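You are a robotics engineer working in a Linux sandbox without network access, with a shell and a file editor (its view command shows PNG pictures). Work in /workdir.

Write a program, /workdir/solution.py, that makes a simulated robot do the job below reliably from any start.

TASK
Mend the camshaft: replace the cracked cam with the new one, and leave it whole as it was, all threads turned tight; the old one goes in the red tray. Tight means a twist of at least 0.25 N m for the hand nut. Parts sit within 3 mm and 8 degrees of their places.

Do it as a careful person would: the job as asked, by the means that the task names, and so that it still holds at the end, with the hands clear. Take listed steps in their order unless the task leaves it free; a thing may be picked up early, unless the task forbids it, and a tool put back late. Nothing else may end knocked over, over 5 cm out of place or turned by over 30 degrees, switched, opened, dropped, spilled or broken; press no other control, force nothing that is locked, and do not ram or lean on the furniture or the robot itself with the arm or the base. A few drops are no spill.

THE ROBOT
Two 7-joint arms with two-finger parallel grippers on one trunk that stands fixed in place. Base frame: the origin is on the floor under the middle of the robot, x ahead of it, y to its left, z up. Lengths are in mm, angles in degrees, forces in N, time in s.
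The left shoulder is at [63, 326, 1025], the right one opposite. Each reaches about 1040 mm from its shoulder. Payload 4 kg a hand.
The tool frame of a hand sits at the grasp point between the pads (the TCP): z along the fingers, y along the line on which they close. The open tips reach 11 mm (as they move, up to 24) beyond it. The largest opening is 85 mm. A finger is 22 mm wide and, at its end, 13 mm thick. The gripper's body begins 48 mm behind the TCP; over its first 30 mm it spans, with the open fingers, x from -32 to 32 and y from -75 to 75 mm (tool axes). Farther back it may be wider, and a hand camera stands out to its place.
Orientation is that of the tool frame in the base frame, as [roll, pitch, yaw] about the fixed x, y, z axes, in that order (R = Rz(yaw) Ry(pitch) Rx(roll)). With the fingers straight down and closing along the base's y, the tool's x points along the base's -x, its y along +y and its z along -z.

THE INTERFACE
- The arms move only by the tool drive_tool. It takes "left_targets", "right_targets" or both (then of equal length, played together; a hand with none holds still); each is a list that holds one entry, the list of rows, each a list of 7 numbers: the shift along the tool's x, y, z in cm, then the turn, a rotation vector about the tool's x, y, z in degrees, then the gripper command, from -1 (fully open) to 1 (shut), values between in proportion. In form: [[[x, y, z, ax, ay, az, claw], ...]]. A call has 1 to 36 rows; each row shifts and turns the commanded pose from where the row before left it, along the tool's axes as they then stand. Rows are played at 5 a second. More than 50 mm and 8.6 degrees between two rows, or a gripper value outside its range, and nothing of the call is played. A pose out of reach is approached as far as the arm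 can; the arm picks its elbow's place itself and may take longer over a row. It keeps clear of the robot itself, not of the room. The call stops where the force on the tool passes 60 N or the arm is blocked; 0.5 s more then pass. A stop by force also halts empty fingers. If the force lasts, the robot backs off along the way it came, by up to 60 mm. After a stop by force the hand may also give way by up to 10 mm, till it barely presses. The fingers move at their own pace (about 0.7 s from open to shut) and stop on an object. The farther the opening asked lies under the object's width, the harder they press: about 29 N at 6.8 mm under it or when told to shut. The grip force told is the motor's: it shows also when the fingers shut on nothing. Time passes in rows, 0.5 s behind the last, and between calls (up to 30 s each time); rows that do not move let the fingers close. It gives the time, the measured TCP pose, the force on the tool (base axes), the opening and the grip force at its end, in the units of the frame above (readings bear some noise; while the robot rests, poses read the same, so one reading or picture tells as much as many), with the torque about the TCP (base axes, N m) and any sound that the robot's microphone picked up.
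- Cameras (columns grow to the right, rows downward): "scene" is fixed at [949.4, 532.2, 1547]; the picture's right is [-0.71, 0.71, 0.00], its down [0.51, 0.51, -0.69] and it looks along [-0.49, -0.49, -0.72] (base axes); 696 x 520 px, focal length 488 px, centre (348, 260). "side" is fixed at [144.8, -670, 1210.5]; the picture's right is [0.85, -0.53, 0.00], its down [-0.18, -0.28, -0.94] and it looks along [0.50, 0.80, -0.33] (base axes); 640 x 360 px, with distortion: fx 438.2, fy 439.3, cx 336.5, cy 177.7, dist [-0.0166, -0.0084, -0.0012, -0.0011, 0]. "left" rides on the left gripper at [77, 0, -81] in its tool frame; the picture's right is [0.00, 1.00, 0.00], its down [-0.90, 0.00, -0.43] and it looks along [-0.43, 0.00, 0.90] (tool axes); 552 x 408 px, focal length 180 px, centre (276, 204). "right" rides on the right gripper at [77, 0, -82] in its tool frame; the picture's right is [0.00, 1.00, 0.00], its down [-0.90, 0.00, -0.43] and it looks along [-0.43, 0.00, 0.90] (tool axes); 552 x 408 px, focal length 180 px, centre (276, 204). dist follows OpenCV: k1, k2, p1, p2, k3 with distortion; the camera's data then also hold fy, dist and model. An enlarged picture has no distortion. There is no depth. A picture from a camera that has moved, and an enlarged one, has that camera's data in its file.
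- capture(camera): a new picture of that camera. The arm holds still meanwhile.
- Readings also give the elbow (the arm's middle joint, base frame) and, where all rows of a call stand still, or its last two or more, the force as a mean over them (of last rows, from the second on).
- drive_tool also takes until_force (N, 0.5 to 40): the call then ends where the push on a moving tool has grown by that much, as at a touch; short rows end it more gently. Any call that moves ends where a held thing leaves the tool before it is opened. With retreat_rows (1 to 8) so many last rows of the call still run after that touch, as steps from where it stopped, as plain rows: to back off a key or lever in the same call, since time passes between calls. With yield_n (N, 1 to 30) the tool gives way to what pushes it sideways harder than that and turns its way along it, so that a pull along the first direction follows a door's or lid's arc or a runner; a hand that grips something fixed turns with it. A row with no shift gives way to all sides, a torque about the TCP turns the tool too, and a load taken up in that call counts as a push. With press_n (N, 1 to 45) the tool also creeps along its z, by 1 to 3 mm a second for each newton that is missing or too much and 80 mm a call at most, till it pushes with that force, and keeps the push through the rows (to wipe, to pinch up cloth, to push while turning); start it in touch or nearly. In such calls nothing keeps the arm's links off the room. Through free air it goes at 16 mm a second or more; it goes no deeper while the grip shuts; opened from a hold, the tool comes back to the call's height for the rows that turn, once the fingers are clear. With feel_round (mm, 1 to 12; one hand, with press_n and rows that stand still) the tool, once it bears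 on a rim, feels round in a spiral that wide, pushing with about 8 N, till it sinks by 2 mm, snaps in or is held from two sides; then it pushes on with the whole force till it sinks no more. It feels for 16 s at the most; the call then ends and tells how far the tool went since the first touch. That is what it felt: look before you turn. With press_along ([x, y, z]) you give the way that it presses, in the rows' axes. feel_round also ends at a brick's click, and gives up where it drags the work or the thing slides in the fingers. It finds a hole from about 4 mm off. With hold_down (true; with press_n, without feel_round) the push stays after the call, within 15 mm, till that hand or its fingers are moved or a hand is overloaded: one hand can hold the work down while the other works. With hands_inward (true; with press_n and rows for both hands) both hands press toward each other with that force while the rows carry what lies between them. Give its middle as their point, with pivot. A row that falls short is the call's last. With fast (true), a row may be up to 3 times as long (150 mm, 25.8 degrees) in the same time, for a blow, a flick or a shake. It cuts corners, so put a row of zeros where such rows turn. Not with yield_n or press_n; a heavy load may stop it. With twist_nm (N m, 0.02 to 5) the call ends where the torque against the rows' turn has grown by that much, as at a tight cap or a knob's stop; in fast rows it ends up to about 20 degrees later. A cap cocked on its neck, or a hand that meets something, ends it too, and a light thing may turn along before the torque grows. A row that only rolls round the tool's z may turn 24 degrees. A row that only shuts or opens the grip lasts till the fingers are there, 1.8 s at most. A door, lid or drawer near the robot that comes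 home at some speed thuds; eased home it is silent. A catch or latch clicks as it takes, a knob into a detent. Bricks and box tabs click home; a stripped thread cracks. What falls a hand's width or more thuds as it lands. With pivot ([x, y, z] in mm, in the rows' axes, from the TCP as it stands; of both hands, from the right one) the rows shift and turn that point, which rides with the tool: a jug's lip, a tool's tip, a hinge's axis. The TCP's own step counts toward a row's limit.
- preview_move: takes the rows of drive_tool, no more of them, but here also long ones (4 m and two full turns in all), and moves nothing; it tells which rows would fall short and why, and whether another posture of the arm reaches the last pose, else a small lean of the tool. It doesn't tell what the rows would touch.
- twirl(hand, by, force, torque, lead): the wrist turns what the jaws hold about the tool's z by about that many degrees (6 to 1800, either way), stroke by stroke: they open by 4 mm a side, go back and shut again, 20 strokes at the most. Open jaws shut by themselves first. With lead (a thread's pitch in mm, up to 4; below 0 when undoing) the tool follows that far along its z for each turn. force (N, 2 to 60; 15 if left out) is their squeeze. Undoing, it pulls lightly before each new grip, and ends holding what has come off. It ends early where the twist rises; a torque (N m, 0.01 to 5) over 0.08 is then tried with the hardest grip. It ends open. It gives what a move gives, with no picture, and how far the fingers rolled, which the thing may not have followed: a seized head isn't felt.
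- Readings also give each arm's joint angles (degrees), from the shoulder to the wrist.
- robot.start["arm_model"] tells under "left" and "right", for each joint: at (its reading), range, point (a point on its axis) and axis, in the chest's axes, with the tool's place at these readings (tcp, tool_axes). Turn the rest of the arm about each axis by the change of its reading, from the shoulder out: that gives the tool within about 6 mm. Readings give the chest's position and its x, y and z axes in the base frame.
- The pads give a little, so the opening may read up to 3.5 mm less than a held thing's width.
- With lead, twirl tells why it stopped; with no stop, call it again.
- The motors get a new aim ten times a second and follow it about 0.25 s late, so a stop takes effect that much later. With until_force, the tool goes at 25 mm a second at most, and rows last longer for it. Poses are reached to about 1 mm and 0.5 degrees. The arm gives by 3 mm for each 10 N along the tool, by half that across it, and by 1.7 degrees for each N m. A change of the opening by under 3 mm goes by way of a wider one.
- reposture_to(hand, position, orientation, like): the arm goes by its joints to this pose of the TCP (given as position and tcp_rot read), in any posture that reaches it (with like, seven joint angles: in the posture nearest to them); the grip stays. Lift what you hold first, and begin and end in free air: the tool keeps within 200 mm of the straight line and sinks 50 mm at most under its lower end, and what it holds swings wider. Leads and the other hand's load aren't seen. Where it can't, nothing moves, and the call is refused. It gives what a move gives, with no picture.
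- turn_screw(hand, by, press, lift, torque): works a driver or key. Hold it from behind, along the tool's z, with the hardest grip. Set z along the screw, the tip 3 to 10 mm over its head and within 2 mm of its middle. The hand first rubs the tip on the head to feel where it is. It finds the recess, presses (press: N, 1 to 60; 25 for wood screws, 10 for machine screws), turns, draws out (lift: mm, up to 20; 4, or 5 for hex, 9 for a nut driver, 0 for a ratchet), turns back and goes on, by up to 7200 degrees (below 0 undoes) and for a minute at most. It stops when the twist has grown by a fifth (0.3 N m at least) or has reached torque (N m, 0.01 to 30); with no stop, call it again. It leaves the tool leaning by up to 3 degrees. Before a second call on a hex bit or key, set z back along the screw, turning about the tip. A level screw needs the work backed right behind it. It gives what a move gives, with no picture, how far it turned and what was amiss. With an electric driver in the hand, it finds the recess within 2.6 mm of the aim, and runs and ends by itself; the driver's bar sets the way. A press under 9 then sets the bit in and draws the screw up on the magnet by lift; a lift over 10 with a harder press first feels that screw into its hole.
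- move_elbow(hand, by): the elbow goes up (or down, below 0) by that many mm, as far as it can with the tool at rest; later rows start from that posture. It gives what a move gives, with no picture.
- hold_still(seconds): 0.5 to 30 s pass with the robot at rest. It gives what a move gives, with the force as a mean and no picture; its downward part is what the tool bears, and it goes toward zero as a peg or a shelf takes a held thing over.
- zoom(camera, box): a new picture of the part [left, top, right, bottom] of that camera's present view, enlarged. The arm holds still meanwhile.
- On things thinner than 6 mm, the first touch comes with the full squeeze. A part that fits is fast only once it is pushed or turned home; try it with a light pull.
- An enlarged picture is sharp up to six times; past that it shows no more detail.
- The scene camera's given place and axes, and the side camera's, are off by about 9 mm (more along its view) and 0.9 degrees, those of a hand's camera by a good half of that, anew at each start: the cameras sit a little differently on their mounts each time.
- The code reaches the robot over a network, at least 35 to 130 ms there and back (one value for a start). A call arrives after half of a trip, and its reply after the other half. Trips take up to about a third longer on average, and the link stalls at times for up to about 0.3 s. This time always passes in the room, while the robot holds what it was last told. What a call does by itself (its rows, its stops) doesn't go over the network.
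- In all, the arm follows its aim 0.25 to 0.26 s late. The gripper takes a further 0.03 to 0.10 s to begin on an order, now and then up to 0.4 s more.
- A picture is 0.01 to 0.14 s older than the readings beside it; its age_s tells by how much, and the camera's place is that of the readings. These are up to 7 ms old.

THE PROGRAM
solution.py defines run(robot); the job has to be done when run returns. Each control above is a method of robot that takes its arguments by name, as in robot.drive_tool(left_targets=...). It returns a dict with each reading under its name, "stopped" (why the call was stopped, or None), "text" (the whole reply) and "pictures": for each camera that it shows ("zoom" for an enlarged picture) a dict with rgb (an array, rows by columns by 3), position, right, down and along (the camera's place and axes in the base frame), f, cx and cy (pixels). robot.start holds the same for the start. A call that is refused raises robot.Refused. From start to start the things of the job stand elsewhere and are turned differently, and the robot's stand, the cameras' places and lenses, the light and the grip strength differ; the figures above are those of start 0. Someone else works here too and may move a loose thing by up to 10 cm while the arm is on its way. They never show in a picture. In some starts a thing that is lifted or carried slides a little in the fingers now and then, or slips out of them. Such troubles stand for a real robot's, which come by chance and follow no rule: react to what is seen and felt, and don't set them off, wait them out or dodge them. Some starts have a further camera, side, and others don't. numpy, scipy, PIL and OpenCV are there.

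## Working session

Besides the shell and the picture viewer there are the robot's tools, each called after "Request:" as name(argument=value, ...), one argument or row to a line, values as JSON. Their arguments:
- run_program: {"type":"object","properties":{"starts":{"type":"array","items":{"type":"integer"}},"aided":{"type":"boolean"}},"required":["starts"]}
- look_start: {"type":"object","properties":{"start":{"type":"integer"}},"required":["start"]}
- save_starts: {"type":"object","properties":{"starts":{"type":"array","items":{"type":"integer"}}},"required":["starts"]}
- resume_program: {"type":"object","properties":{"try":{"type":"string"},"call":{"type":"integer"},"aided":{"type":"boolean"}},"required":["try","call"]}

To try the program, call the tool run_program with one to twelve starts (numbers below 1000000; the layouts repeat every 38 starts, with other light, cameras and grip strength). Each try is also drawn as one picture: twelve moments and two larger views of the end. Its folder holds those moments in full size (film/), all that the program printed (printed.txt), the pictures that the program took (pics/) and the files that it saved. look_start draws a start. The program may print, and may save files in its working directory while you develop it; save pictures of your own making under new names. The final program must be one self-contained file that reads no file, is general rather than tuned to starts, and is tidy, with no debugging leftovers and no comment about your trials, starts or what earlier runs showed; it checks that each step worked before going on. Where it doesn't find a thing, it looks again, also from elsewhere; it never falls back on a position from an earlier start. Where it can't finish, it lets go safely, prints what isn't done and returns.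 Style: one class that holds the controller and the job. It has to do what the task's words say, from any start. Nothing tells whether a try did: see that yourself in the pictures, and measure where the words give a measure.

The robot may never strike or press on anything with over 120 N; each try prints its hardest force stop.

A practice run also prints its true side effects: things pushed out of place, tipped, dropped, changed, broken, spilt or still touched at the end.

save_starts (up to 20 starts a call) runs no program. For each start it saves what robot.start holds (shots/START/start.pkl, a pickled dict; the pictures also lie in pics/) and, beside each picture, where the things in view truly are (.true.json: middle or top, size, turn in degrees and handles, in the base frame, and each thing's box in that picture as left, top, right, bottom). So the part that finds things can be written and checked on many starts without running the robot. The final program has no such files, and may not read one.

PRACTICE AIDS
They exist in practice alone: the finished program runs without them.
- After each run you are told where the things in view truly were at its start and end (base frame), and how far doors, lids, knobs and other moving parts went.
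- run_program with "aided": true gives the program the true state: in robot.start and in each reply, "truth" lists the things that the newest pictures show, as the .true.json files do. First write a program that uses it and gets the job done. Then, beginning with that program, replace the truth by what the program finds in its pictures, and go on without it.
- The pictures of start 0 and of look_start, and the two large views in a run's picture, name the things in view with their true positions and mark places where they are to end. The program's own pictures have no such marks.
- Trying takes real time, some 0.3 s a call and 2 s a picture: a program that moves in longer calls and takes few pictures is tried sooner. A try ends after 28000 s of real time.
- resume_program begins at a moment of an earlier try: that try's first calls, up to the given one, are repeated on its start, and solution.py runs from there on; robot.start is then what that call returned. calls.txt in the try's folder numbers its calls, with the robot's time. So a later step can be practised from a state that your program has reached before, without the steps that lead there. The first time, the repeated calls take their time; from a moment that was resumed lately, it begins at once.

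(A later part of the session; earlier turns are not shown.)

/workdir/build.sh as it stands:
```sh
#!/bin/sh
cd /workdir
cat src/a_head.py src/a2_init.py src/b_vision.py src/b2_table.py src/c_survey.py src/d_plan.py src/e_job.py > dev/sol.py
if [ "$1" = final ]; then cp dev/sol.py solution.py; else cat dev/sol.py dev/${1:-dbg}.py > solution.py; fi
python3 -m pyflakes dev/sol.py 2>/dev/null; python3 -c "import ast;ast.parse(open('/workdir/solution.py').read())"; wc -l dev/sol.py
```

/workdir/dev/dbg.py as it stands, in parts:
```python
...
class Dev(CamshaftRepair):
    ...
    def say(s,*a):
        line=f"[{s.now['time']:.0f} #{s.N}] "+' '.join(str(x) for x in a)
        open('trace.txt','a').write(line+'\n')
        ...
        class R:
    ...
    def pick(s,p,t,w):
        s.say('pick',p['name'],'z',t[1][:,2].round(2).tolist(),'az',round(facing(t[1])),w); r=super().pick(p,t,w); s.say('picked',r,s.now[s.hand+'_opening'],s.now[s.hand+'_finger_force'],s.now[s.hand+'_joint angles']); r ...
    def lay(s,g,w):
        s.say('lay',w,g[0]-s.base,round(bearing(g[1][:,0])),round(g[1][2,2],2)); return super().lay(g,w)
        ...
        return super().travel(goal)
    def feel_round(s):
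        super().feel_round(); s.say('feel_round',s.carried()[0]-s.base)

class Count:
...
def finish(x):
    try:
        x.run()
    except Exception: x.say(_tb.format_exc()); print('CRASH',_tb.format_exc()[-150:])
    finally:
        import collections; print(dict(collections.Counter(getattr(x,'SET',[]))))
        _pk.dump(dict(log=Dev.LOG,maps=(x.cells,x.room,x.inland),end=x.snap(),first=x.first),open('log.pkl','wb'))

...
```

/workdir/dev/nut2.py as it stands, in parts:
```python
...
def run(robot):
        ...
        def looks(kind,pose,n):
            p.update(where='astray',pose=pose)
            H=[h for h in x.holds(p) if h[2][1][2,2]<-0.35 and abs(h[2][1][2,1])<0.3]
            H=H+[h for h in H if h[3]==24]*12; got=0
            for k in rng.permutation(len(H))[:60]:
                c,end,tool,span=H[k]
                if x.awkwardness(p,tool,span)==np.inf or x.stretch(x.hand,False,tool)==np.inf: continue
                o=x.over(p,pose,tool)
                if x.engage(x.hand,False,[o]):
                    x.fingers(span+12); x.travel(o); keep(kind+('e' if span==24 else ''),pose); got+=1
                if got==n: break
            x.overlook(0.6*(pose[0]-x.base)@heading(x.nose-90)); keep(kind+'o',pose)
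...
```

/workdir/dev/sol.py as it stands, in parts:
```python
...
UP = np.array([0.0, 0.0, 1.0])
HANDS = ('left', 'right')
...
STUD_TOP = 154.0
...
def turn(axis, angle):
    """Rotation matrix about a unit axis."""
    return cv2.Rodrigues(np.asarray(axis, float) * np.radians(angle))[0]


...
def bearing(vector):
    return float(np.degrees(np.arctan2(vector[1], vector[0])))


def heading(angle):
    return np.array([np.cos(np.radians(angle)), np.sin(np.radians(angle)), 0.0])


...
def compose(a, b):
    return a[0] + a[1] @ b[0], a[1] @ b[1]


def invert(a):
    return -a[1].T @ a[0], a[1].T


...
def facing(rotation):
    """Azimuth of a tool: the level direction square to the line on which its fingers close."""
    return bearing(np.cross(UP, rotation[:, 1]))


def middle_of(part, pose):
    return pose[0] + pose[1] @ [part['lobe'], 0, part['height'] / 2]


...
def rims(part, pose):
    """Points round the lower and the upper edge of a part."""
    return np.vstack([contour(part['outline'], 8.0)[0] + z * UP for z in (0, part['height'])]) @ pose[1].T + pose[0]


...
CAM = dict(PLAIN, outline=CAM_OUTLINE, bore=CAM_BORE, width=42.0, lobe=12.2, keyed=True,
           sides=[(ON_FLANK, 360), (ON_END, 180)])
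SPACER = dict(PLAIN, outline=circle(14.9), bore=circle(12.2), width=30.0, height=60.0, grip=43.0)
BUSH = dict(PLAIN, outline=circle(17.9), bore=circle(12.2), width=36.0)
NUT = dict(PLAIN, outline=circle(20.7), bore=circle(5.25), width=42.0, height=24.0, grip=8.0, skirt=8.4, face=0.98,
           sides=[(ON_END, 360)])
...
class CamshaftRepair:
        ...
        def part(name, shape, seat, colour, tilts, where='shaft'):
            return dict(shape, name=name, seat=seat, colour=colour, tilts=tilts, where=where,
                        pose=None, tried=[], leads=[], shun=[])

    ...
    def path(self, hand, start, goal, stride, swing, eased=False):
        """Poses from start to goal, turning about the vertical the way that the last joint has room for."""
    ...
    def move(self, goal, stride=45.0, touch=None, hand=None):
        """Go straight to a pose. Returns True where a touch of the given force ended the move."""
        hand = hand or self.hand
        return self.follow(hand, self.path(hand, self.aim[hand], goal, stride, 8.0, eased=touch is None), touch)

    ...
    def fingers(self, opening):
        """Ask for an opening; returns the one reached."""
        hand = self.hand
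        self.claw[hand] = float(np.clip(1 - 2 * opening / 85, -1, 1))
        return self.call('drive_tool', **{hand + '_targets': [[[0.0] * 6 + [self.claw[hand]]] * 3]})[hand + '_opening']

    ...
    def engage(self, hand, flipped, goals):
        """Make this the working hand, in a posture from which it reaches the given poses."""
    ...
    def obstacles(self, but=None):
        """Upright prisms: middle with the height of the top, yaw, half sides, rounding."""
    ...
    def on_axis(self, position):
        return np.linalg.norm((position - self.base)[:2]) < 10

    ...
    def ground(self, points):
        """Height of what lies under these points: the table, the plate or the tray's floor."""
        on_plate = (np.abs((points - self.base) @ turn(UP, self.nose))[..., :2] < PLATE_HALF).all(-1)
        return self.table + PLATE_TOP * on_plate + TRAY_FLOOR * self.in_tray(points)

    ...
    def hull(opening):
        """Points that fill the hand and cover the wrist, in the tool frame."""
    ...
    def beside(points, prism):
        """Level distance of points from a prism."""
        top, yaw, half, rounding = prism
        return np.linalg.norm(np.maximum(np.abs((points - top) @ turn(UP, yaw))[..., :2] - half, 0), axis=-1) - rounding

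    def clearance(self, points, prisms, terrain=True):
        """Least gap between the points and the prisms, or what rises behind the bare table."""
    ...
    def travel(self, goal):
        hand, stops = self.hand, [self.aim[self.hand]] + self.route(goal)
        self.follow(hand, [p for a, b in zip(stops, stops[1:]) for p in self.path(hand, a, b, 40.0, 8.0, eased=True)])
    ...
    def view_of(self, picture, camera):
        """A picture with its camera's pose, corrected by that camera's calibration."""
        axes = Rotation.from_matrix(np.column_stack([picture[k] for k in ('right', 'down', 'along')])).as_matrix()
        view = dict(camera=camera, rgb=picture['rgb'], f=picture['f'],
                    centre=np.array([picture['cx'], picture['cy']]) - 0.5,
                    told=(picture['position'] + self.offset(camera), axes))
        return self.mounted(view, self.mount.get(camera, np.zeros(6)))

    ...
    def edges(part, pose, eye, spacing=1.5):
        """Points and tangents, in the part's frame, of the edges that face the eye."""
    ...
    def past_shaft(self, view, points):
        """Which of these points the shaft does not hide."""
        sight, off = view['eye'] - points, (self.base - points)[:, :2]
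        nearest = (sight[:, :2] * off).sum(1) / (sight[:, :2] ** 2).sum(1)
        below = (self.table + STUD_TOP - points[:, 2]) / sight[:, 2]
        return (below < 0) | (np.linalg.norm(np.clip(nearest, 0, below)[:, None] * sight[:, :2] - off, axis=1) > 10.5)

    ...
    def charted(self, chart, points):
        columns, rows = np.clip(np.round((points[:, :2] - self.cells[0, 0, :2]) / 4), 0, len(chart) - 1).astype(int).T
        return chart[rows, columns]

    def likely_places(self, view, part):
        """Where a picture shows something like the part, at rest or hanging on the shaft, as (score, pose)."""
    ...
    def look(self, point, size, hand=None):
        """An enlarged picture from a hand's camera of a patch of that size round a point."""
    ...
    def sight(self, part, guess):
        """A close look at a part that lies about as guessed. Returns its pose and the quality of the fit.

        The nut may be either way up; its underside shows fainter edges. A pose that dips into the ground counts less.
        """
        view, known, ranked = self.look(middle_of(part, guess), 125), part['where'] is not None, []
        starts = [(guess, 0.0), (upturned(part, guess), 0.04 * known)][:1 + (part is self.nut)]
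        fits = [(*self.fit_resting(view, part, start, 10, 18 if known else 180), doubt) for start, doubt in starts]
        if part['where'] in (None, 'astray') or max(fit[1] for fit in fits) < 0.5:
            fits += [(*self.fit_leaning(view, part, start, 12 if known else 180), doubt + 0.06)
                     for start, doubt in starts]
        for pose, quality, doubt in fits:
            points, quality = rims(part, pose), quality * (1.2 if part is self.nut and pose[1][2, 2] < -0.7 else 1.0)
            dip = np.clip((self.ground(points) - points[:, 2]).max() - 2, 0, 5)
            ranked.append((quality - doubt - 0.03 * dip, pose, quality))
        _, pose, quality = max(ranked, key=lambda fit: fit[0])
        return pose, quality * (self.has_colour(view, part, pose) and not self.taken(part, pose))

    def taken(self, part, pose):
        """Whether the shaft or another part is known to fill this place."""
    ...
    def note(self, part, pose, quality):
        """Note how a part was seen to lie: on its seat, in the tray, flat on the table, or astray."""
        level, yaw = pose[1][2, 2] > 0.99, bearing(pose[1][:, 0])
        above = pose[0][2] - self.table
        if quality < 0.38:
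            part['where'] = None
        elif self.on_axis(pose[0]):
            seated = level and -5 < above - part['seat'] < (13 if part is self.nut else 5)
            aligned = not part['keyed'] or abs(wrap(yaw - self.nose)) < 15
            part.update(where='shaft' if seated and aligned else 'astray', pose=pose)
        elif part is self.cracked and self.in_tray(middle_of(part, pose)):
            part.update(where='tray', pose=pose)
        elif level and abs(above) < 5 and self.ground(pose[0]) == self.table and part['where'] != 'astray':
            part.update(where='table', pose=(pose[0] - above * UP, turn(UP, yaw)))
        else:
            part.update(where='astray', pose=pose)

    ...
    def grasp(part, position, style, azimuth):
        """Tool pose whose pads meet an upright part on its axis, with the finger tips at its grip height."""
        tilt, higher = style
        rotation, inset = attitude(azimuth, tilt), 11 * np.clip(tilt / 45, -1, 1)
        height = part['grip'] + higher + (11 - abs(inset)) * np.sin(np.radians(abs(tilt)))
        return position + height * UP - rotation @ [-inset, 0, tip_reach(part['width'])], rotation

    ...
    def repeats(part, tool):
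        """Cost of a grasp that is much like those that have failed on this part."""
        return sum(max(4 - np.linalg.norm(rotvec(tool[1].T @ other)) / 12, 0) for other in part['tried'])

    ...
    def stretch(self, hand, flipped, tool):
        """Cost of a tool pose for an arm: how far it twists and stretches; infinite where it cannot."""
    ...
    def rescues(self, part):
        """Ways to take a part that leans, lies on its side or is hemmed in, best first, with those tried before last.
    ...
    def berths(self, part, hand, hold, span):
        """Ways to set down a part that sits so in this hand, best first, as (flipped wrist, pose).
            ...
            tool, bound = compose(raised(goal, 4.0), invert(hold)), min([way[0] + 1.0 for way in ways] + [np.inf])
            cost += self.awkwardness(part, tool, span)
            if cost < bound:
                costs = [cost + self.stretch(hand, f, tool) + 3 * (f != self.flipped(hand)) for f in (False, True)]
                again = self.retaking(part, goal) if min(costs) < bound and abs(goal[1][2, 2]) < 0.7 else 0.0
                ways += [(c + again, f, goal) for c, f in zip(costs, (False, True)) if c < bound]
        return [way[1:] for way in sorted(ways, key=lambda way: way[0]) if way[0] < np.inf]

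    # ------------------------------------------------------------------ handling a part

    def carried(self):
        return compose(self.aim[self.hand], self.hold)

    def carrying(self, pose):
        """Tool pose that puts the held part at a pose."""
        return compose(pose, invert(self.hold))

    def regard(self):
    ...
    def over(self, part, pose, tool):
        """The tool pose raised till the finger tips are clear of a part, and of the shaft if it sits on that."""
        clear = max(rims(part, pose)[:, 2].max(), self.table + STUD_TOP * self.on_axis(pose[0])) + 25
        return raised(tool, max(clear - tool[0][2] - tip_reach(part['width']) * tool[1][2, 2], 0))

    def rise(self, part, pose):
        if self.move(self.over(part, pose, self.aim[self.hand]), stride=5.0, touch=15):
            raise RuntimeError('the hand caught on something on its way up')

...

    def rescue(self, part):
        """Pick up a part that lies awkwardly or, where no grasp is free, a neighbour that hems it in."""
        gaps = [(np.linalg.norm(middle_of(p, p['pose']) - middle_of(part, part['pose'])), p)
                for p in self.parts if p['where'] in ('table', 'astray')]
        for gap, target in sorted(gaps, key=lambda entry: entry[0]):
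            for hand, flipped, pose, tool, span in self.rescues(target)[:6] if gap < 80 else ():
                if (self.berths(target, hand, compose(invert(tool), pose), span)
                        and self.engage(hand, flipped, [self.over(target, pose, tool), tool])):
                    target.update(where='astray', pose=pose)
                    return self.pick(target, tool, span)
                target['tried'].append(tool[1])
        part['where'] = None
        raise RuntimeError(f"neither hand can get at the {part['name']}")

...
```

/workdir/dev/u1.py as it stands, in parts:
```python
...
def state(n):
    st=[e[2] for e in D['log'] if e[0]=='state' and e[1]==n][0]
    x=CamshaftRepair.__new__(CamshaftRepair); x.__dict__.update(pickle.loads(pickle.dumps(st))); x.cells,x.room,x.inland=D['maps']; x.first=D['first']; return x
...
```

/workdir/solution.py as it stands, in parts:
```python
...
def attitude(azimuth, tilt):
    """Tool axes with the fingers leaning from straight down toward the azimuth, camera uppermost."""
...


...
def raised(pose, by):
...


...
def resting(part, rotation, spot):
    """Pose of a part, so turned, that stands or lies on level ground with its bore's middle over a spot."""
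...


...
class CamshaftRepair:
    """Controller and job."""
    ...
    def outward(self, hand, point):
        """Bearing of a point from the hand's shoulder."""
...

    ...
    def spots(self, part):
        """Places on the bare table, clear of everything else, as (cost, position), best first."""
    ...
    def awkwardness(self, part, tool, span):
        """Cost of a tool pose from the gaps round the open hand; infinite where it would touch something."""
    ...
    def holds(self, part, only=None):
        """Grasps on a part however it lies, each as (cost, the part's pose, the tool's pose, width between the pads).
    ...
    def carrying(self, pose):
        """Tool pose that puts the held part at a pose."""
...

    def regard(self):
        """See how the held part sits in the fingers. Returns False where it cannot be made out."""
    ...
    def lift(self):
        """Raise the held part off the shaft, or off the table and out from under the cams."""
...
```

View /workdir/dev/m.png

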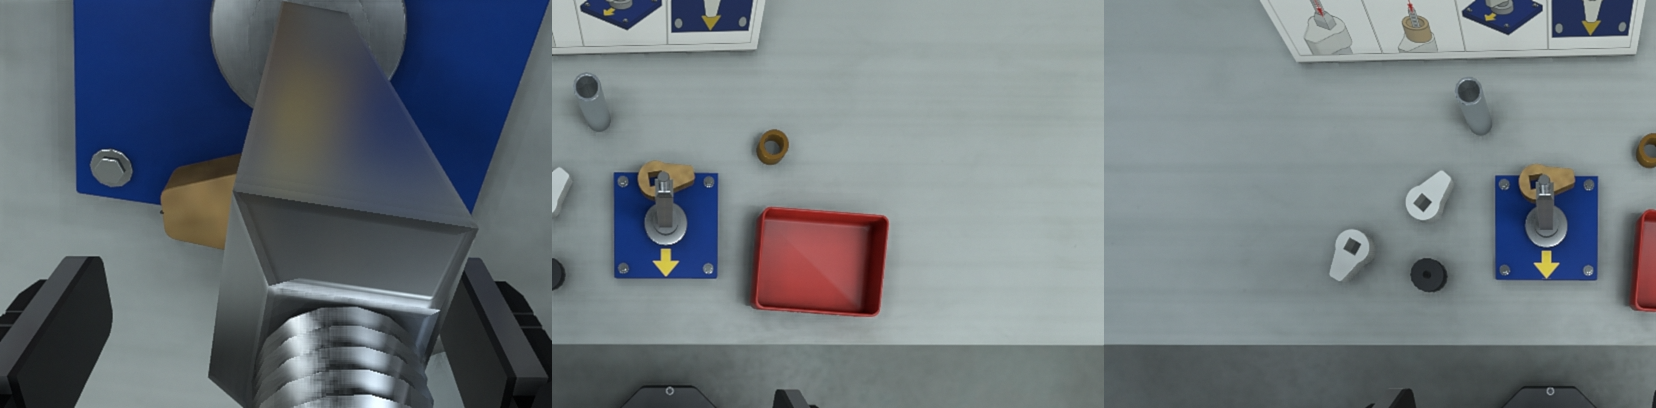

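```bash
cd /workdir && python3 - <<'E'
import glob
def anysub(a,b):
    hits=[f for f in glob.glob('src/*.py') if a in open(f).read()]
    assert len(hits)==1,(a,hits); s=open(hits[0]).read(); assert s.count(a)==1; open(hits[0],'w').write(s.replace(a,b))
anysub("""        below = (self.table + STUD_TOP - points[:, 2]) / sight[:, 2]
""","""        below = np.minimum((self.table + STUD_TOP - points[:, 2]) / sight[:, 2], 1.0)
""")
anysub("""        The nut may be either way up; its underside shows fainter edges. A pose that dips into the ground counts less.
        \"\"\"
        view, known, ranked = self.look(middle_of(part, guess), 125), part['where'] is not None, []
""","""        The nut may be either way up; its underside shows fainter edges. A pose that dips into the ground counts less.
        Where the shaft hides a part whose pose is known, that pose stands.
        \"\"\"
        view, known, ranked = self.look(middle_of(part, guess), 125), part['where'] is not None, []
        if known and not self.on_axis(guess[0]) and self.past_shaft(view, rims(part, guess)).mean() < 0.5:
            return guess, 0.5
""")
anysub("""    # ------------------------------------------------------------------ handling a part
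""","""    def outlets(self, part):
        \"\"\"Level shifts that would slide a hemmed-in part toward the open, each as (cost, direction, length).\"\"\"
        middle, edge = middle_of(part, part['pose']), rims(part, part['pose']) - 200 * UP
        steps, walls = ([p for p in self.obstacles(but=part) if p[0][2] > self.ground(middle) + z] for z in (1, 13))
        snug = min(self.clearance(edge, steps, terrain=False), 3)
        for angle, length in itertools.product(range(0, 360, 15), (35, 55, 75)):
            way = heading(angle)
            before, after = (min(self.beside(middle + s * way, wall) for wall in walls) for s in (0, length))
            swept = np.vstack([edge + s * way for s in np.linspace(8, length, 8)])
            scrape = max(snug - self.clearance(swept, steps, terrain=False), 0)
            rolls = not part['keyed'] and 0.5 < abs(np.cross(part['pose'][1][:, 2], way)[2])
            if min(after, 75) > before + 12 and scrape < 10 and self.charted(self.inland, swept).min() > 20:
                yield max(75 - after, 0) / 6 + length / 40 + scrape / 2 + 8 * rolls, way, length

    def shoves(self, part):
        \"\"\"Ways to push a part toward the open with the shut fingers, best first.

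        Each is (hand, flipped wrist, the tool's pose behind the part, its pose at the end).
        \"\"\"
        middle, edge = middle_of(part, part['pose']), rims(part, part['pose'])
        height, ways = edge[:, 2].min() + 0.35 * np.ptp(edge[:, 2]), []
        for cost, way, length in sorted(self.outlets(part), key=lambda outlet: outlet[0]):
            if cost > min([found[0] for found in ways] + [np.inf]):
                break
            behind = np.r_[middle[:2], height] + (((edge - middle) @ way).min() - 22) * way
            for side, tilt in itertools.product(range(0, 360, 45), (0, 15, 30, -15)):
                start = self.grasp(dict(width=0.0, grip=0.0), behind, (tilt, 0.0), bearing(way) + side)
                points = self.hull(0.0) @ start[1].T + start[0]
                swept = np.vstack([points + s * way for s in np.linspace(0, length + 10, 7)])
                gap = min(self.clearance(points, self.obstacles()), self.clearance(swept, self.obstacles(but=part)))
                if gap > 2:
                    end = (start[0] + (length + 10) * way, start[1])
                    total = cost + max(8 - gap, 0) / 2 + abs(tilt) / 30 + side % 90 / 15 + self.repeats(part, start)
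                    ways += [(total + max(self.stretch(h, False, tool) for tool in (start, end)), h, False, start, end)
                             for h in HANDS]
        return [found[1:] for found in sorted(ways, key=lambda found: found[0]) if found[0] < np.inf]

    # ------------------------------------------------------------------ handling a part
""")
anysub("""    def rescue(self, part):
        \"\"\"Pick up a part that lies awkwardly or, where no grasp is free, a neighbour that hems it in.\"\"\"
""","""    def shove(self, part):
        \"\"\"Push a part gently toward the open, to be looked for anew. Returns False where there is no way to.\"\"\"
        pose = part['pose']
        for hand, flipped, start, end in self.shoves(part)[:6]:
            if self.engage(hand, flipped, [self.over(part, pose, start), start, end]):
                self.fingers(0)
                self.travel(self.over(part, pose, start))
                part.update(where=None, tried=part['tried'] + [start[1]])
                blocked = self.move(start, stride=4.0, touch=7)
                if not blocked:
                    self.move(end, stride=4.0, touch=10)
                    self.move((0.9 * self.aim[hand][0] + 0.1 * start[0], start[1]))
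                self.rise(part, pose)
                if blocked:
                    raise RuntimeError(f"the fingers did not get behind the {part['name']}")
                return True
        return False

    def rescue(self, part):
        \"\"\"Pick up a part that lies awkwardly or, where no grasp is free, a neighbour that hems it in.

        Failing that, or after every three grasps in vain, the part is pushed to another place.
        \"\"\"
        if len(part['tried']) % 4 == 3 and self.shove(part):
            return True
""")
anysub("""        part['where'] = None
        raise RuntimeError(f"neither hand can get at the {part['name']}")
""","""        if self.shove(part):
            return True
        part['where'] = None
        raise RuntimeError(f"neither hand can get at the {part['name']}")
""")
E
cat src/a_head.py src/a2_init.py src/b_vision.py src/b2_table.py src/c_survey.py src/d_plan.py src/e_job.py > dev/sol.py; awk 'length>120' dev/sol.py
cat > dev/u2.py <<'E'
import sys; sys.path.insert(0,'dev')
from u1 import *
import json
def fresh():
    x=state(67)
    shapes={'cracked cam':CAM,'new cam':CAM,'upper cam':CAM,'spacer tube':SPACER,'bearing bush':BUSH,'hand nut':NUT}
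    for p in x.parts: p.update(shapes[p['name']]); p['tried']=[]; p['leads']=[]
    return x
def pic(x,n):
    j=json.load(open(f'runs/035_start160/pics/{n:03d}_zoom.json')); j['rgb']=np.array(Image.open(f'runs/035_start160/pics/{n:03d}_zoom.png').convert('RGB'))
    return x.view_of(j,'left')
if __name__=='__main__':
    x=fresh(); p=x.cracked
    t=time.time(); w=x.shoves(p); print('shoves',len(w),time.time()-t)
    for h,f,a,b in w[:6]: print(h,a[0]-x.base,b[0]-a[0],round(facing(a[1])),a[1][:,2].round(2).tolist())
    p['where']=None
    t=time.time(); found=sorted([e for n in (164,165) for e in x.likely_places(pic(x,n),p)],key=lambda e:-e[0]); print(time.time()-t)
    for s,g in found[:10]: print(round(s,2),middle_of(p,g)-x.base,g[1][:,0].round(1),g[1][:,2].round(1),x.taken(p,g))
    g=[g for s,g in found if not x.taken(p,g)][0]
    x.look=lambda *a: pic(x,166)
    pose,q=x.sight(p,g); print(q,middle_of(p,pose),pose[1][:,0].round(2).tolist(),pose[1][:,2].round(2).tolist())
    x.note(p,pose,q); print(p['where'])
    t=time.time(); R=x.rescues(p); print(len(R),time.time()-t)
    for h,f,e,tool,span in R[:4]:
        t=time.time(); B=x.berths(p,h,compose(invert(tool),e),span)
        print(h,f,span,round(facing(tool[1])),tool[1][:,2].round(2).tolist(),len(B),B and (B[0][0],B[0][1][0]-x.base,B[0][1][1][:,0].round(2).tolist()),time.time()-t)
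    w=x.shoves(p); print('shoves',len(w))
    for h,f,a,b in w[:3]: print(h,a[0]-x.base,b[0]-a[0],round(facing(a[1])),a[1][:,2].round(2).tolist())
E
timeout 500 python3 dev/u2.py
```

```text
shoves 7 16.154978275299072
left [28.  48.4 42.2] [ 32.5 -56.3   0. ] 30 [-0.22, -0.13, -0.97]
left [28.  48.4 42.2] [ 22.5 -39.    0. ] 30 [-0.22, -0.13, -0.97]
left [38.5 53.2 40.2] [ 16.8 -62.8   0. ] -165 [0.0, 0.0, -1.0]
left [38.5 53.2 40.2] [ 22.  -82.1   0. ] -165 [0.0, 0.0, -1.0]
right [ 39.  -51.4  40.2] [16.8 62.8  0. ] 165 [0.0, 0.0, -1.0]
left [ 39.  -51.4  40.2] [11.6 43.5  0. ] 165 [0.0, 0.0, -1.0]
48.62272071838379
0.94 [ 41.3 144.2   8. ] [ 0.8 -0.6  0. ] [0. 0. 1.] True
0.94 [-33.9 247.2   8. ] [-0.8  0.6  0. ] [0. 0. 1.] True
0.92 [ 37.3 144.2   8. ] [ 0.8 -0.6  0. ] [0. 0. 1.] True
0.92 [ 37.3 144.2   8. ] [ 0.8 -0.6  0. ] [0. 0. 1.] True
0.89 [ 41.3 144.2   8. ] [ 0.8 -0.6  0. ] [0. 0. 1.] True
0.85 [  98.8 -134.1    8. ] [ 0.6 -0.8  0. ] [0. 0. 1.] True
0.85 [-4.  44.  41.1] [ 0.  0. -1.] [1. 0. 0.] False
0.84 [-4.  44.  41.1] [ 0.  0. -1.] [1. 0. 0.] False
0.8 [-38.8 245.7   8. ] [-0.9  0.5  0. ] [0. 0. 1.] True
0.79 [ 4.  36.3 25.3] [-0.  -1.  -0.3] [-1.  0.  0.] False
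0.6676287754907911 [580.   43.8 780.6] [-0.0, -0.0, -1.0] [1.0, -0.03, -0.0]
astray
8 0.6618635654449463
left False 16.0 -92 [-0.02, -0.5, -0.87] 46 (False, array([  8. , 329.1,  45.3]), [-0.0, -0.0, -1.0]) 16.28164529800415
left False 16.0 -92 [-0.02, -0.71, -0.71] 57 (False, array([ 86.9, 232.5,  45.3]), [0.0, -0.0, -1.0]) 18.940976858139038
left False 16.0 88 [-0.01, -0.34, -0.94] 51 (False, array([  8. , 342.9,  45.3]), [-0.0, 0.0, -1.0]) 20.591790437698364
left False 16.0 -92 [-0.03, -0.82, -0.57] 38 (False, array([-28.3, 357.7,  45.3]), [0.0, -0.0, -1.0]) 13.439847469329834
shoves 17
left [-42.2  28.1  57.4] [56.3 32.5  0. ] -60 [0.25, -0.43, -0.87]
right [-39.1  17.   57.4] [60.1 60.1  0. ] -45 [0.35, -0.35, -0.87]
right [-39.1  17.   57.4] [46. 46.  0.] -45 [0.35, -0.35, -0.87]
```

```bash
cd /workdir && python3 - <<'E'
s=open('dev/dbg.py').read()
if 'def shove' not in s:
    s=s.replace("    def feel_round(s):","    def shove(s,p):\n        s.say('shove?',p['name']); r=super().shove(p); s.say('shoved',r,s.aim[s.hand][0]-s.base); return r\n    def feel_round(s):")
    open('dev/dbg.py','w').write(s)
E
cat > dev/res160.py <<'E'

def put_nose(x,part,places):
    x.lift(); x.regard(); hold=x.hold
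    tilt=np.degrees(np.arctan2(-hold[1][0,0],hold[1][2,0]))
    for spot,az in places:
        goal=resting(part,attitude(az,tilt)@hold[1],spot); tool=x.carrying(raised(goal,4))
        if x.awkwardness(part,tool,x.span)<np.inf and x.stretch(x.hand,False,tool)<np.inf and x.engage(x.hand,False,[x.carrying(raised(goal,25)),tool]):
            return x.lay(goal,'table')
    raise RuntimeError('harness: no place')
def take(x,part,test):
    part['where']='astray'
    x.holds=lambda p,only=None:[h for h in CamshaftRepair.holds(x,p,only) if test(h)]
    try: R=x.rescues(part)
    finally: del x.holds
    for h,f,pose,tool,span in R[:6]:
        if not f and x.engage(h,f,[x.over(part,pose,tool),tool]):
            part['pose']=pose
            if x.pick(part,tool,span): return
    raise RuntimeError('harness: no grasp')
def stage(x):
    p=x.spare
    take(x,p,lambda h:h[3]==42 and h[2][1][:,2]@h[1][1][:,0]>0.68 and abs(h[2][1][:,1]@h[1][1][:,0])<0.1)
    put_nose(x,p,[(s,x.outward(x.hand,s)+o) for c,s in x.spots(p)[:20] for o in (0,40,-40,80,-80,120,-120,150,-150)])
    take(x,p,lambda h:h[3]==16 and -0.9<h[2][1][2,2]<-0.8 and h[2][1][:,2]@heading(facing(h[2][1]))>0)
    put_nose(x,p,[(x.base+[-5,46,8.],-90),(x.base+[-5,-46,8.],90),(x.base+[-48,5,8.],0)])
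    p.update(where=None,tried=[]); x.say('#### STAGED')
class Dev2(Dev):
    T0=_tm.time(); STAGED=False
    def next_move(s):
        if _tm.time()-s.T0>1200 or len(s.SET)>4: return None
        return super().next_move()
    def step(s):
        if s.cracked['where']=='tray' and not s.STAGED and not s.held:
            s.STAGED=True; return stage(s)
        s.say('t',round(_tm.time()-s.T0))
        return super().step()
def run(robot):
    D=_pk.load(open('/workdir/runs/037_start160/log.pkl','rb'))
    st=[e[2] for e in D['log'] if e[0]=='state' and e[1]==36][0]
    x=Dev2.__new__(Dev2); x.__dict__.update(st); x.cells,x.room,x.inland=D['maps']; x.first=D['first']; x.robot=Count(robot); x.SET=[]
    shapes={'cracked cam':CAM,'new cam':CAM,'upper cam':CAM,'spacer tube':SPACER,'bearing bush':BUSH,'hand nut':NUT}
    for p in x.parts: p.update(shapes[p['name']])
    x.now.update({k:v for k,v in robot.start.items() if k!='pictures'}); x.aim={h:x.pose(h) for h in HANDS}; x.hand='left'
    finish(x)
E
./build.sh && cat dev/res160.py >> solution.py; python3 -c "
import pickle,sys
sys.path.insert(0,'dev')
D=pickle.load(open('runs/037_start160/log.pkl','rb')); print([e[1] for e in D['log'] if e[0]=='state'][:6])
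st=[e[2] for e in D['log'] if e[0]=='state' and e[1]==36][0]; print([(p['name'],p['where']) for p in st['parts']], st['claw'])"; python3 -m pyflakes solution.py
```

```text
1632 dev/sol.py
[0, 36, 42, 47, 67, 67]
[('cracked cam', None), ('new cam', 'table'), ('spacer tube', 'table'), ('upper cam', 'table'), ('bearing bush', 'table'), ('hand nut', 'table')] {'left': -1.0, 'right': -1.0}
python3.13: No module named pyflakes
```

Request:
resume_program(
  try="035_start160",
  call=139,
)

```text
start 160: the program ran to its end; ended at 1399 s after 228 calls; force stops 0; side effects: none; picture: runs/038_start160/film.png
truly, at the start (base frame, mm): cam middle [623.0, 145.0, 748.0], turned 49.0 degrees; spacer tube middle [585.0, 0.0, 816.0], turned -90.0 degrees; cam middle [573.0, 0.0, 854.0], turned -90.0 degrees; bearing bush middle [585.0, 0.0, 870.0], turned -90.0 degrees; hand nut middle [585.0, 0.0, 890.0], turned -90.0 degrees; cracked cam middle [573.0, 0.0, 778.0], turned -90.0 degrees; worn tray top [536.0, -185.0, 744.0], turned -94.0 degrees; red tray middle [536.0, -185.0, 757.0], turned -94.0 degrees
truly, at the end (base frame, mm): cam middle [572.0, 0.0, 778.0], turned -90.0 degrees; spacer tube middle [584.0, 0.0, 816.0], turned -76.0 degrees; cam middle [572.0, 0.0, 854.0], turned -90.0 degrees; bearing bush middle [586.0, 1.0, 870.0], turned -66.0 degrees; hand nut middle [585.0, 0.0, 890.0], turned -114.0 degrees; cracked cam middle [525.0, -187.0, 752.0], turned 110.0 degrees; worn tray top [536.0, -185.0, 744.0], turned -94.0 degrees
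Done: the new cam is in, the hand nut is tight and the cracked cam lies in the tray.
{'harness: no grasp': 1, 'the new cam slipped out of the fingers': 1, 'the upper cam slipped out of the fingers': 1}
```

```bash
cd /workdir && cp dev/final_034.py solution.py; cut -c1-220 runs/038_start160/trace.txt | grep -v "still\|slide to" | head -130
```

```text
[560 #0] t 0
[565 #3] engage right False True
[571 #7] overlook (0.0, False) 2
[571 #8] sight cracked cam None q 0.69 [50.3 11.8 11.3] shift [-1.7 -0.2  3.3] axis [-0.01, -0.0, 1.0]
[571 #8] t 56
[571 #8] == rescue cracked cam [50.3 11.8 11.3] axis [-0.01, -0.0, 1.0]
[571 #8] shove? cracked cam
[633 #11] engage left False True
[652 #17] shoved True [55.9 -2.  72.9]
[652 #17] t 101
[652 #18] engage left False True
[662 #22] overlook (np.float64(7.080992655828349), False) 2
[662 #23] sight cracked cam None q 0.68 [ 86.6 -23.8   1.4] shift [-5.4  0.2  1.4] axis [0.23, -0.01, 0.97]
[662 #23] t 170
[662 #23] == rescue cracked cam [ 86.6 -23.8   1.4] axis [0.23, -0.01, 0.97]
[708 #26] engage right False True
[708 #26] pick cracked cam z [0.28, 0.12, -0.95] az 13 66.4
[716 #29] sight cracked cam astray q 0.78 [ 84.5 -23.6   5.6] shift [-2.1  0.2  4.2] axis [0.23, -0.02, 0.97]
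[725 #33] picked True 66.1 34.8 [20.8, 53.8, -8.6, 73.0, 10.4, 36.3, -19.1]
[725 #33] t 191
[727 #35] fit_held cracked cam q 0.71 shift [ 0.2 -0.1  0.1] rot [-0.   0.   0.1]
[727 #36] lay table [ 108. -240.    0.] -111 1.0
[735 #38] fit_held cracked cam q 0.75 shift [-0.5  1.  -1.4] rot [ 0.8  1.7 -0.4]
[740 #40]   stop stopped in row 12 (right hand): TOUCH [ 687.6 -250.5  766.9] [-0.7, -0.1, 0.4] 66.2 
[740 #40] bear_down 0.0 rests at -0.4
[744 #43] sight cracked cam table q 0.72 [ 108.9 -239.9   -0.1] shift [ 0.9  0.1 -0.1] axis [-0.0, -0.0, 1.0]
[744 #43] t 209
[744 #43] == transfer cracked cam table -> tray [ 108.9 -239.9    0. ] -111
[744 #44] engage right False True
[744 #44] pick cracked cam z [0.09, 0.24, -0.97] az 69 42.0
[753 #47] sight cracked cam table q 0.79 [ 108.5 -240.     0. ] shift [-0.4 -0.1  0. ] axis [-0.0, 0.0, 1.0]
[762 #51] picked True 41.5 34.9 [-18.1, 63.3, -44.3, 68.3, 31.5, 54.0, 47.5]
[762 #51] lay tray [ -48. -184.    4.] -160 1.0
[766 #53] tray (array([ -48., -184.,    0.]), 87)
[766 #54] fit_held cracked cam q 0.71 shift [-0.7  0.7  0. ] rot [-0.   0.1  0.4]
[773 #56]   stop stopped in row 19 (right hand): TOUCH [ 535.7 -183.9  768.7] [0.3, 0.7, 0.6] 41.5 
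[773 #56] bear_down 4.0 rests at 0.0
[777 #59] sight cracked cam tray q 0.74 [ -47.7 -183.6    3.9] shift [ 0.3  0.4 -0.1] axis [0.0, 0.0, 1.0]
[777 #59] t 232
[777 #59] == rescue new cam [ 28.4 153.    0. ] axis [0.0, 0.0, 1.0]
[790 #64] engage left False True
[790 #64] pick new cam z [0.23, -0.11, -0.97] az -26 42.0
[797 #67] sight new cam astray q 0.73 [ 28.1 153.2   0.1] shift [-0.3  0.2  0.1] axis [-0.0, -0.0, 1.0]
[807 #71]   stop stopped in row 7 (left hand): the held thing left the tool [611.3 154.7 789.9] [0.3, 0.8, 0.2] 30.5 
[808 #72] EXC RuntimeError('the new cam slipped out of the fingers') 
[808 #72] t 252
[808 #73] engage left False True
[814 #77] overlook (np.float64(92.11260347740016), False) 2
[814 #78] sight new cam None q 0.66 [ 32.9 151.7   0. ] shift [ 0.9 -0.3  0. ] axis [-0.0, -0.0, 1.0]
[814 #79] sight new cam None q 0.23 [ 38.4 156.1  20.9] shift [1.3 2.  0. ] axis [-0.66, -0.76, 0.0]
[814 #80] sight new cam None q 0.0 [-26.3 239.7  18.9] shift [ 1.7  2.6 -2. ] axis [0.38, 0.62, -0.69]
[814 #81] sight new cam None q 0.24 [ 19.5 143.9  45.3] shift [-1.6 -0.1  0. ] axis [0.9, 0.43, -0.0]
[814 #82] sight new cam None q 0.23 [-33.5 227.2  45.3] shift [-0.1 -1.  -0. ] axis [0.19, 0.98, 0.0]
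[814 #83] sight new cam None q 0.0 [  85.1 -113.1   45.3] shift [-4.  9. -0.] axis [-0.64, 0.76, 0.0]
[814 #84] sight new cam None q 0.0 [ 21.9 -21.4  28.9] shift [-11.4   6.1   0. ] axis [0.58, 0.82, -0.0]
[814 #85] sight new cam None q 0.28 [ 33.9 -33.8  53.3] shift [ 9.9 -5.8 -0. ] axis [1.0, -0.02, 0.0]
[814 #86] sight new cam None q 0.0 [130.8  95.7  20.9] shift [-33.2  15.7   0. ] axis [0.0, -1.0, 0.0]
[814 #87] sight new cam None q 0.25 [155.1  79.7  -0. ] shift [-0.9 -0.3 -0. ] axis [-0.0, -0.0, 1.0]
[814 #87] t 341
[814 #87] == transfer new cam table -> shaft [ 32.9 151.7   0. ] -42
[814 #88] engage left False True
[814 #88] pick new cam z [0.0, 0.0, -1.0] az 118 42.0
[886 #91] sight new cam table q 0.78 [ 32.7 150.5  -0. ] shift [-0.2 -1.2 -0. ] axis [-0.0, 0.0, 1.0]
[895 #95] picked True 41.6 34.7 [11.2, 53.0, -12.1, 73.5, 11.5, 54.8, -143.3]
[895 #95] lay table [ 84. 216.   0.] -140 1.0
[900 #97] fit_held new cam q 0.77 shift [-0.9  1.1 -0.2] rot [-0.   0.  -0.4]
[905 #99]   stop stopped in row 12 (left hand): TOUCH [671.  216.9 764.8] [0.2, 1.2, 0.7] 41.6 
[905 #99] bear_down 0.0 rests at 0.0
[910 #102] sight new cam table q 0.81 [ 84.3 215.7  -0. ] shift [ 0.3 -0.3 -0. ] axis [0.0, 0.0, 1.0]
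[910 #102] t 366
[910 #102] == transfer new cam table -> shaft [ 84.3 215.7   0. ] -140
[924 #107] reposture_to right None [47.7, 28.5, -0.7, 87.6, -122.9, -18.2, 113.8]
[924 #108] engage right True True
[924 #108] pick new cam z [0.71, 0.41, -0.57] az 30 42.0
[929 #111] sight new cam table q 0.7 [ 85.  216.3   0.1] shift [0.7 0.6 0.1] axis [-0.0, -0.0, 1.0]
[938 #115] picked True 42.1 35.2 [73.7, 73.4, 52.1, 81.2, -139.7, 19.7, 89.0]
[941 #117] fit_held new cam q 0.72 shift [ 0.   0.6 -0. ] rot [-0.  -0.   0.3]
[953 #121]   stop stopped in row 3 (right hand): TOUCH [574.3   2.5 794.4] [0.1, -0.3, 0.9] 42.1 
[953 #121] bear_down 30.0 rests at -0.1
[962 #123] t 391
[962 #123] == transfer spacer tube table -> shaft [131.9  84.2   0.6] 0
[975 #128] reposture_to right None [32.5, 32.4, -0.6, 63.5, 2.4, 54.2, -3.7]
[975 #129] engage right False True
[975 #129] pick spacer tube z [0.43, 0.25, -0.87] az 30 30.0
[979 #132] sight spacer tube table q 0.6 [132.4  84.1  -2.1] shift [ 0.5 -0.1 -2.7] axis [-0.0, 0.0, 1.0]
[988 #136] picked True 29.4 33.3 [32.6, 55.7, -0.1, 65.4, 2.8, 28.9, -4.7]
[992 #138] fit_held spacer tube q 0.55 shift [-0.1  0.7 -0.1] rot [ 0. -0. -0.]
[1002 #141]   stop stopped in row 3 (right hand): TOUCH [579.9  -2.7 853. ] [-0.8, 0.2, 1.3] 29.4 
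[1002 #141] bear_down 46.0 rests at -0.1
[1008 #143] t 418
[1008 #143] == transfer upper cam table -> shaft [-24.2 239.7   0.6] 153
[1015 #148] engage left False True
[1015 #148] pick upper cam z [0.45, -0.23, -0.87] az -27 42.0
[1021 #151] sight upper cam table q 0.76 [-25.5 240.7   0.5] shift [-1.3  1.1 -0.1] axis [0.0, 0.0, 1.0]
[1029 #155] picked True 41.7 34.8 [-6.9, 38.9, -11.1, 122.4, 46.7, -10.5, -18.0]
[1032 #156]   stop stopped in row 8 (left hand): the held thing left the tool [573.   92.6 897.9] [-0.2, -3.0, 1.4] 30.4 
[1033 #157] EXC RuntimeError('the upper cam slipped out of the fingers') 
[1033 #157] t 430
[1033 #158] engage left False True
[1038 #162] overlook (np.float64(54.45705393792106), False) 2
[1038 #163] sight upper cam None q 0.63 [ 30.1 183.2   0. ] shift [-1.9 -0.8  0. ] axis [-0.0, -0.0, 1.0]
[1038 #163] t 482
[1038 #163] == transfer upper cam table -> shaft [ 30.1 183.2   0. ] -180
[1078 #166] engage right False True
[1078 #166] pick upper cam z [0.47, 0.17, -0.87] az 20 42.0
[1088 #169] sight upper cam table q 0.76 [ 29.8 183.    0.1] shift [-0.3 -0.3  0.1] axis [0.0, 0.0, 1.0]
[1097 #173] picked True 41.7 34.5 [51.1, 58.4, 6.0, 68.0, 18.4, 28.4, -42.6]
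[1100 #175] fit_held upper cam q 0.61 shift [ 0.  -0.2  0.2] rot [-0.   0.1 -0.1]
[1108 #178]   stop stopped in row 3 (right hand): TOUCH [580.1  -1.7 871.6] [1.6, -0.1, 0.3] 41.7 
[1108 #178] bear_down 106.0 rests at 0.3
[1113 #180] t 508
[1113 #180] == transfer bearing bush table -> shaft [  96.9 -132.8    0.6] 0
[1113 #181] engage right False True
[1113 #181] pick bearing bush z [0.5, 0.0, -0.87] az 0 36.0
[1119 #184] sight bearing bush table q 0.56 [  96.3 -131.8    0.5] shift [-0.6  1.  -0.1] axis [-0.0, 0.0, 1.0]
[1128 #188] picked True 35.9 34.3 [31.4, 48.0, 13.1, 95.0, 14.0, 10.6, -38.1]
[1131 #190] fit_held bearing bush q 0.71 shift [-0.5 -0.2 -1.4] rot [-0. -0.  0.]
[1138 #193]   stop stopped in row 3 (right hand): TOUCH [581.6  -1.6 889.4] [-1.6, -2.2, -0.2] 35.5 
[1138 #193] bear_down 122.0 rests at -1.2
[1142 #195] t 527
[1142 #195] == transfer hand nut table -> shaft [-61.1 145.2   0.6] 0
[1142 #196] engage right False True
[1142 #196] pick hand nut z [0.0, 0.0, -1.0] az 160 42.0
[1153 #200] sight hand nut table q 0.53 [-60.9 145.6   0.3] shift [ 0.2  0.4 -0.2] axis [0.0, -0.0, 1.0]
[1162 #204] picked True 41.1 34.8 [32.1, 68.2, -42.2, 48.9, 40.8, 73.8, 96.1]
[1172 #207] fit_held hand nut q 0.75 shift [-0.4  0.3 -0.4] rot [-0.  -0.1  0. ]
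[1177 #210]   stop stopped in row 4 (right hand): TOUCH [584.5   0.5 915.6] [-0.6, -0.4, 0.5] 41.1 
[1177 #210] bear_down 147.0 rests at -0.6
[1242 #213] twirl 720 right 720.0 None [585.    0.1 912.3] 60.7 
[1307 #216] twirl 720 right 720.0 None [585.    0.6 910.6] 60.9 
```

View /workdir/runs/038_start160/film.png

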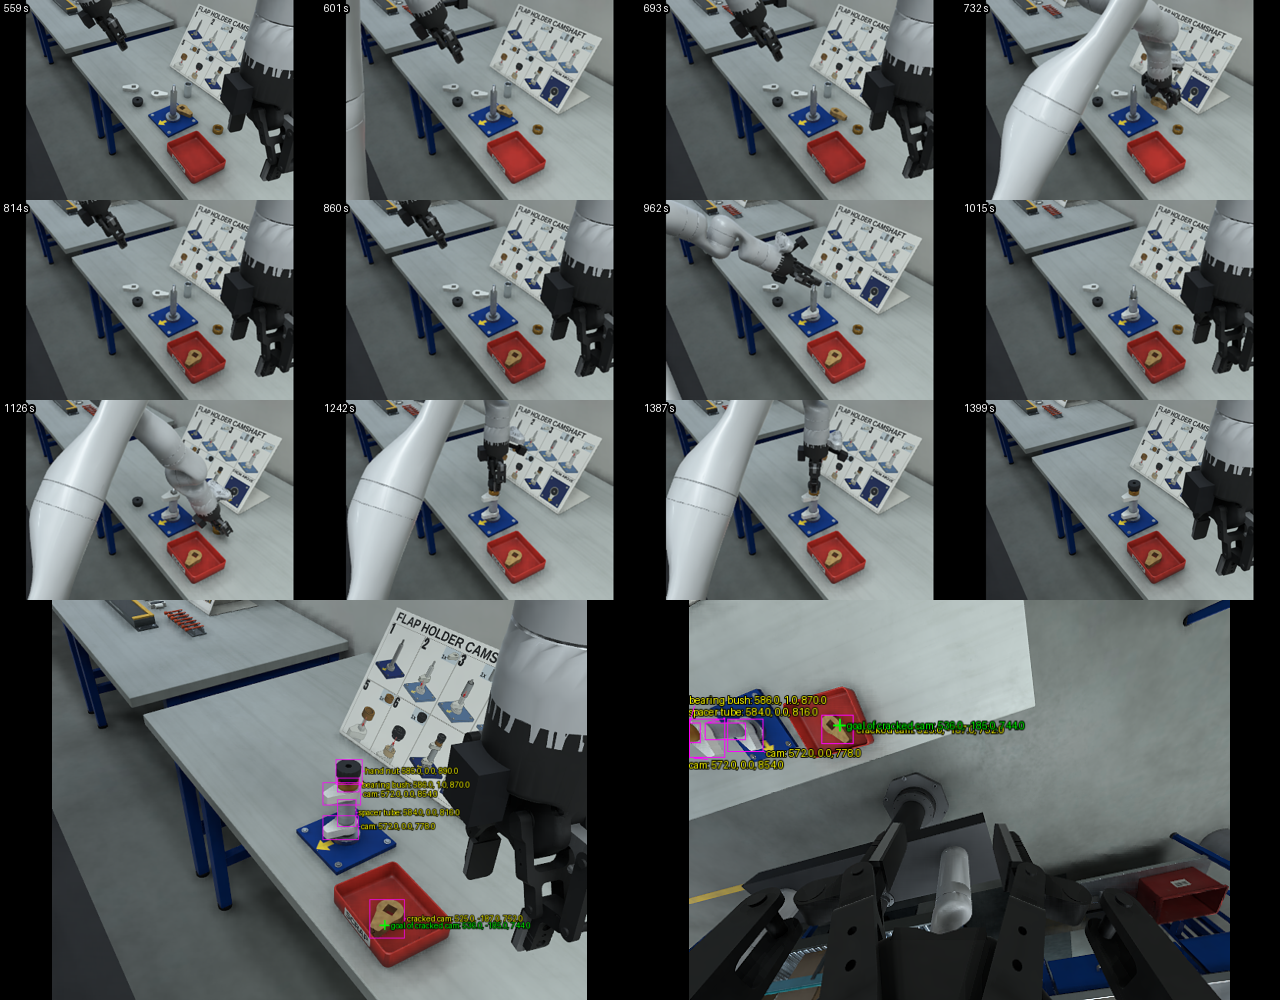

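```bash
cd /workdir && cat > dev/u3.py <<'E'
import sys; sys.path.insert(0,'dev')
from u2 import *
x=fresh()
for p in (x.spare,x.cam):
  if p is x.cam: p['pose']=(x.base+[-25.5,240.7,0],turn(UP,145))
  S=x.spots(p)[:14]
  for c,end,tool,span in x.holds(p):
    if span!=42 or abs(tool[1][:,1]@end[1][:,0])>0.1 or tool[1][:,2]@end[1][:,0]<0.4: continue
    a=x.awkwardness(p,tool,span)
    if a==np.inf: continue
    hold=compose(invert(tool),end); tilt=np.degrees(np.arctan2(-hold[1][0,0],hold[1][2,0]))
    for h in HANDS:
        st=[x.stretch(h,f,tool) for f in (False,True)]
        if min(st)==np.inf: continue
        ok=[]
        for (cc,s),o in itertools.product(S,(0,40,-40,80,-80,130,-130)):
            goal=resting(p,attitude(x.outward(h,s)+o,tilt)@hold[1],s); t=compose(raised(goal,4),invert(hold))
            if x.awkwardness(p,t,span)<np.inf:
                r=[x.stretch(h,f,t) for f in (False,True)]
                if min(r)<np.inf: ok.append(((s-x.base).round().tolist(),o,np.round(r,1).tolist()))
            if len(ok)>=2: break
        print(p['name'],round(c,1),tool[1][:,2].round(2).tolist(),round(facing(tool[1])),h,np.round(st,1),'put tilt',round(tilt),ok)
E
timeout 400 python3 dev/u3.py
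```

```text
new cam 1.0 [0.32, -0.28, -0.91] 139 left [2.2 inf] put tilt 65 [([84.0, 216.0, 0.0], 0, [inf, 1.0]), ([84.0, 216.0, 0.0], 40, [inf, 1.6])]
new cam 2.7 [0.32, -0.28, -0.91] 139 left [2.2 inf] put tilt 65 [([84.0, 216.0, 0.0], 0, [inf, 1.0]), ([84.0, 216.0, 0.0], 40, [inf, 1.6])]
new cam 0.4 [0.38, -0.33, -0.87] -41 left [0.3 1.3] put tilt -60 [([84.0, 216.0, 0.0], 130, [1.8, inf]), ([108.0, -240.0, 0.0], 130, [3.2, inf])]
new cam 2.0 [0.38, -0.33, -0.87] -41 left [0.3 1.3] put tilt -60 [([84.0, 216.0, 0.0], 130, [1.8, inf]), ([108.0, -240.0, 0.0], 130, [3.2, inf])]
new cam 0.8 [0.54, -0.46, -0.71] -41 left [inf 1.3] put tilt -45 [([84.0, 216.0, 0.0], 80, [2.3, inf]), ([84.0, 216.0, 0.0], -80, [2.3, inf])]
new cam 2.4 [0.54, -0.46, -0.71] -41 left [inf 1.3] put tilt -45 [([84.0, 216.0, 0.0], 80, [2.4, inf]), ([84.0, 216.0, 0.0], -80, [2.4, inf])]
new cam 1.0 [0.62, -0.53, -0.57] -41 left [inf 1.3] put tilt -35 [([84.0, 216.0, 0.0], 80, [2.0, inf]), ([84.0, 216.0, 0.0], -80, [2.0, inf])]
new cam 2.7 [0.62, -0.53, -0.57] -41 left [inf 1.3] put tilt -35 [([84.0, 216.0, 0.0], 80, [2.0, inf]), ([84.0, 216.0, 0.0], -80, [2.0, inf])]
upper cam 1.0 [-0.35, 0.24, -0.91] -35 left [0.4 inf] put tilt 65 [([60.0, 252.0, 0.0], 0, [inf, 1.0]), ([60.0, 252.0, 0.0], 40, [inf, 1.6])]
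upper cam 2.7 [-0.35, 0.24, -0.91] -35 left [0.4 inf] put tilt 65 [([60.0, 252.0, 0.0], 0, [inf, 1.0]), ([60.0, 252.0, 0.0], 40, [inf, 1.6])]
upper cam 0.4 [-0.41, 0.29, -0.87] 145 left [2.7 inf] put tilt -60 [([60.0, 252.0, 0.0], 80, [2.4, inf]), ([60.0, 252.0, 0.0], 130, [1.8, inf])]
upper cam 2.0 [-0.41, 0.29, -0.87] 145 left [2.7 inf] put tilt -60 [([60.0, 252.0, 0.0], 80, [2.4, inf]), ([60.0, 252.0, 0.0], 130, [1.8, inf])]
```

```bash
cd /workdir && python3 - <<'E'
s=open('dev/res160.py').read()
s=s.replace("if not f and x.engage","if x.engage")
s=s.replace("h[2][1][:,2]@h[1][1][:,0]>0.68","0.86>h[2][1][:,2]@h[1][1][:,0]>0.78")
s=s.replace("for o in (0,40,-40,80,-80,120,-120,150,-150)","for o in (80,-80,120,-120)")
s=s.replace("if _tm.time()-s.T0>1200 or len(s.SET)>4: return None","if _tm.time()-s.T0>900 or len(s.SET)>4 or s.spare['where']=='shaft' or any('harness' in t for t in s.SET): return None")
s=s.replace("x.hand='left'\n","x.hand='left'\n    x.cracked.update(where='tray',pose=(x.base+[50.3,11.8,10],turn(UP,-80)))\n")
open('dev/res160.py','w').write(s)
E
./build.sh && cat dev/res160.py >> solution.py; tail -22 solution.py
```

```text
1632 dev/sol.py
    take(x,p,lambda h:h[3]==16 and -0.9<h[2][1][2,2]<-0.8 and h[2][1][:,2]@heading(facing(h[2][1]))>0)
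    put_nose(x,p,[(x.base+[-5,46,8.],-90),(x.base+[-5,-46,8.],90),(x.base+[-48,5,8.],0)])
    p.update(where=None,tried=[]); x.say('#### STAGED')
class Dev2(Dev):
    T0=_tm.time(); STAGED=False
    def next_move(s):
        if _tm.time()-s.T0>900 or len(s.SET)>4 or s.spare['where']=='shaft' or any('harness' in t for t in s.SET): return None
        return super().next_move()
    def step(s):
        if s.cracked['where']=='tray' and not s.STAGED and not s.held:
            s.STAGED=True; return stage(s)
        s.say('t',round(_tm.time()-s.T0))
        return super().step()
def run(robot):
    D=_pk.load(open('/workdir/runs/037_start160/log.pkl','rb'))
    st=[e[2] for e in D['log'] if e[0]=='state' and e[1]==36][0]
    x=Dev2.__new__(Dev2); x.__dict__.update(st); x.cells,x.room,x.inland=D['maps']; x.first=D['first']; x.robot=Count(robot); x.SET=[]
    shapes={'cracked cam':CAM,'new cam':CAM,'upper cam':CAM,'spacer tube':SPACER,'bearing bush':BUSH,'hand nut':NUT}
    for p in x.parts: p.update(shapes[p['name']])
    x.now.update({k:v for k,v in robot.start.items() if k!='pictures'}); x.aim={h:x.pose(h) for h in HANDS}; x.hand='left'
    x.cracked.update(where='tray',pose=(x.base+[50.3,11.8,10],turn(UP,-80)))
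    finish(x)
```

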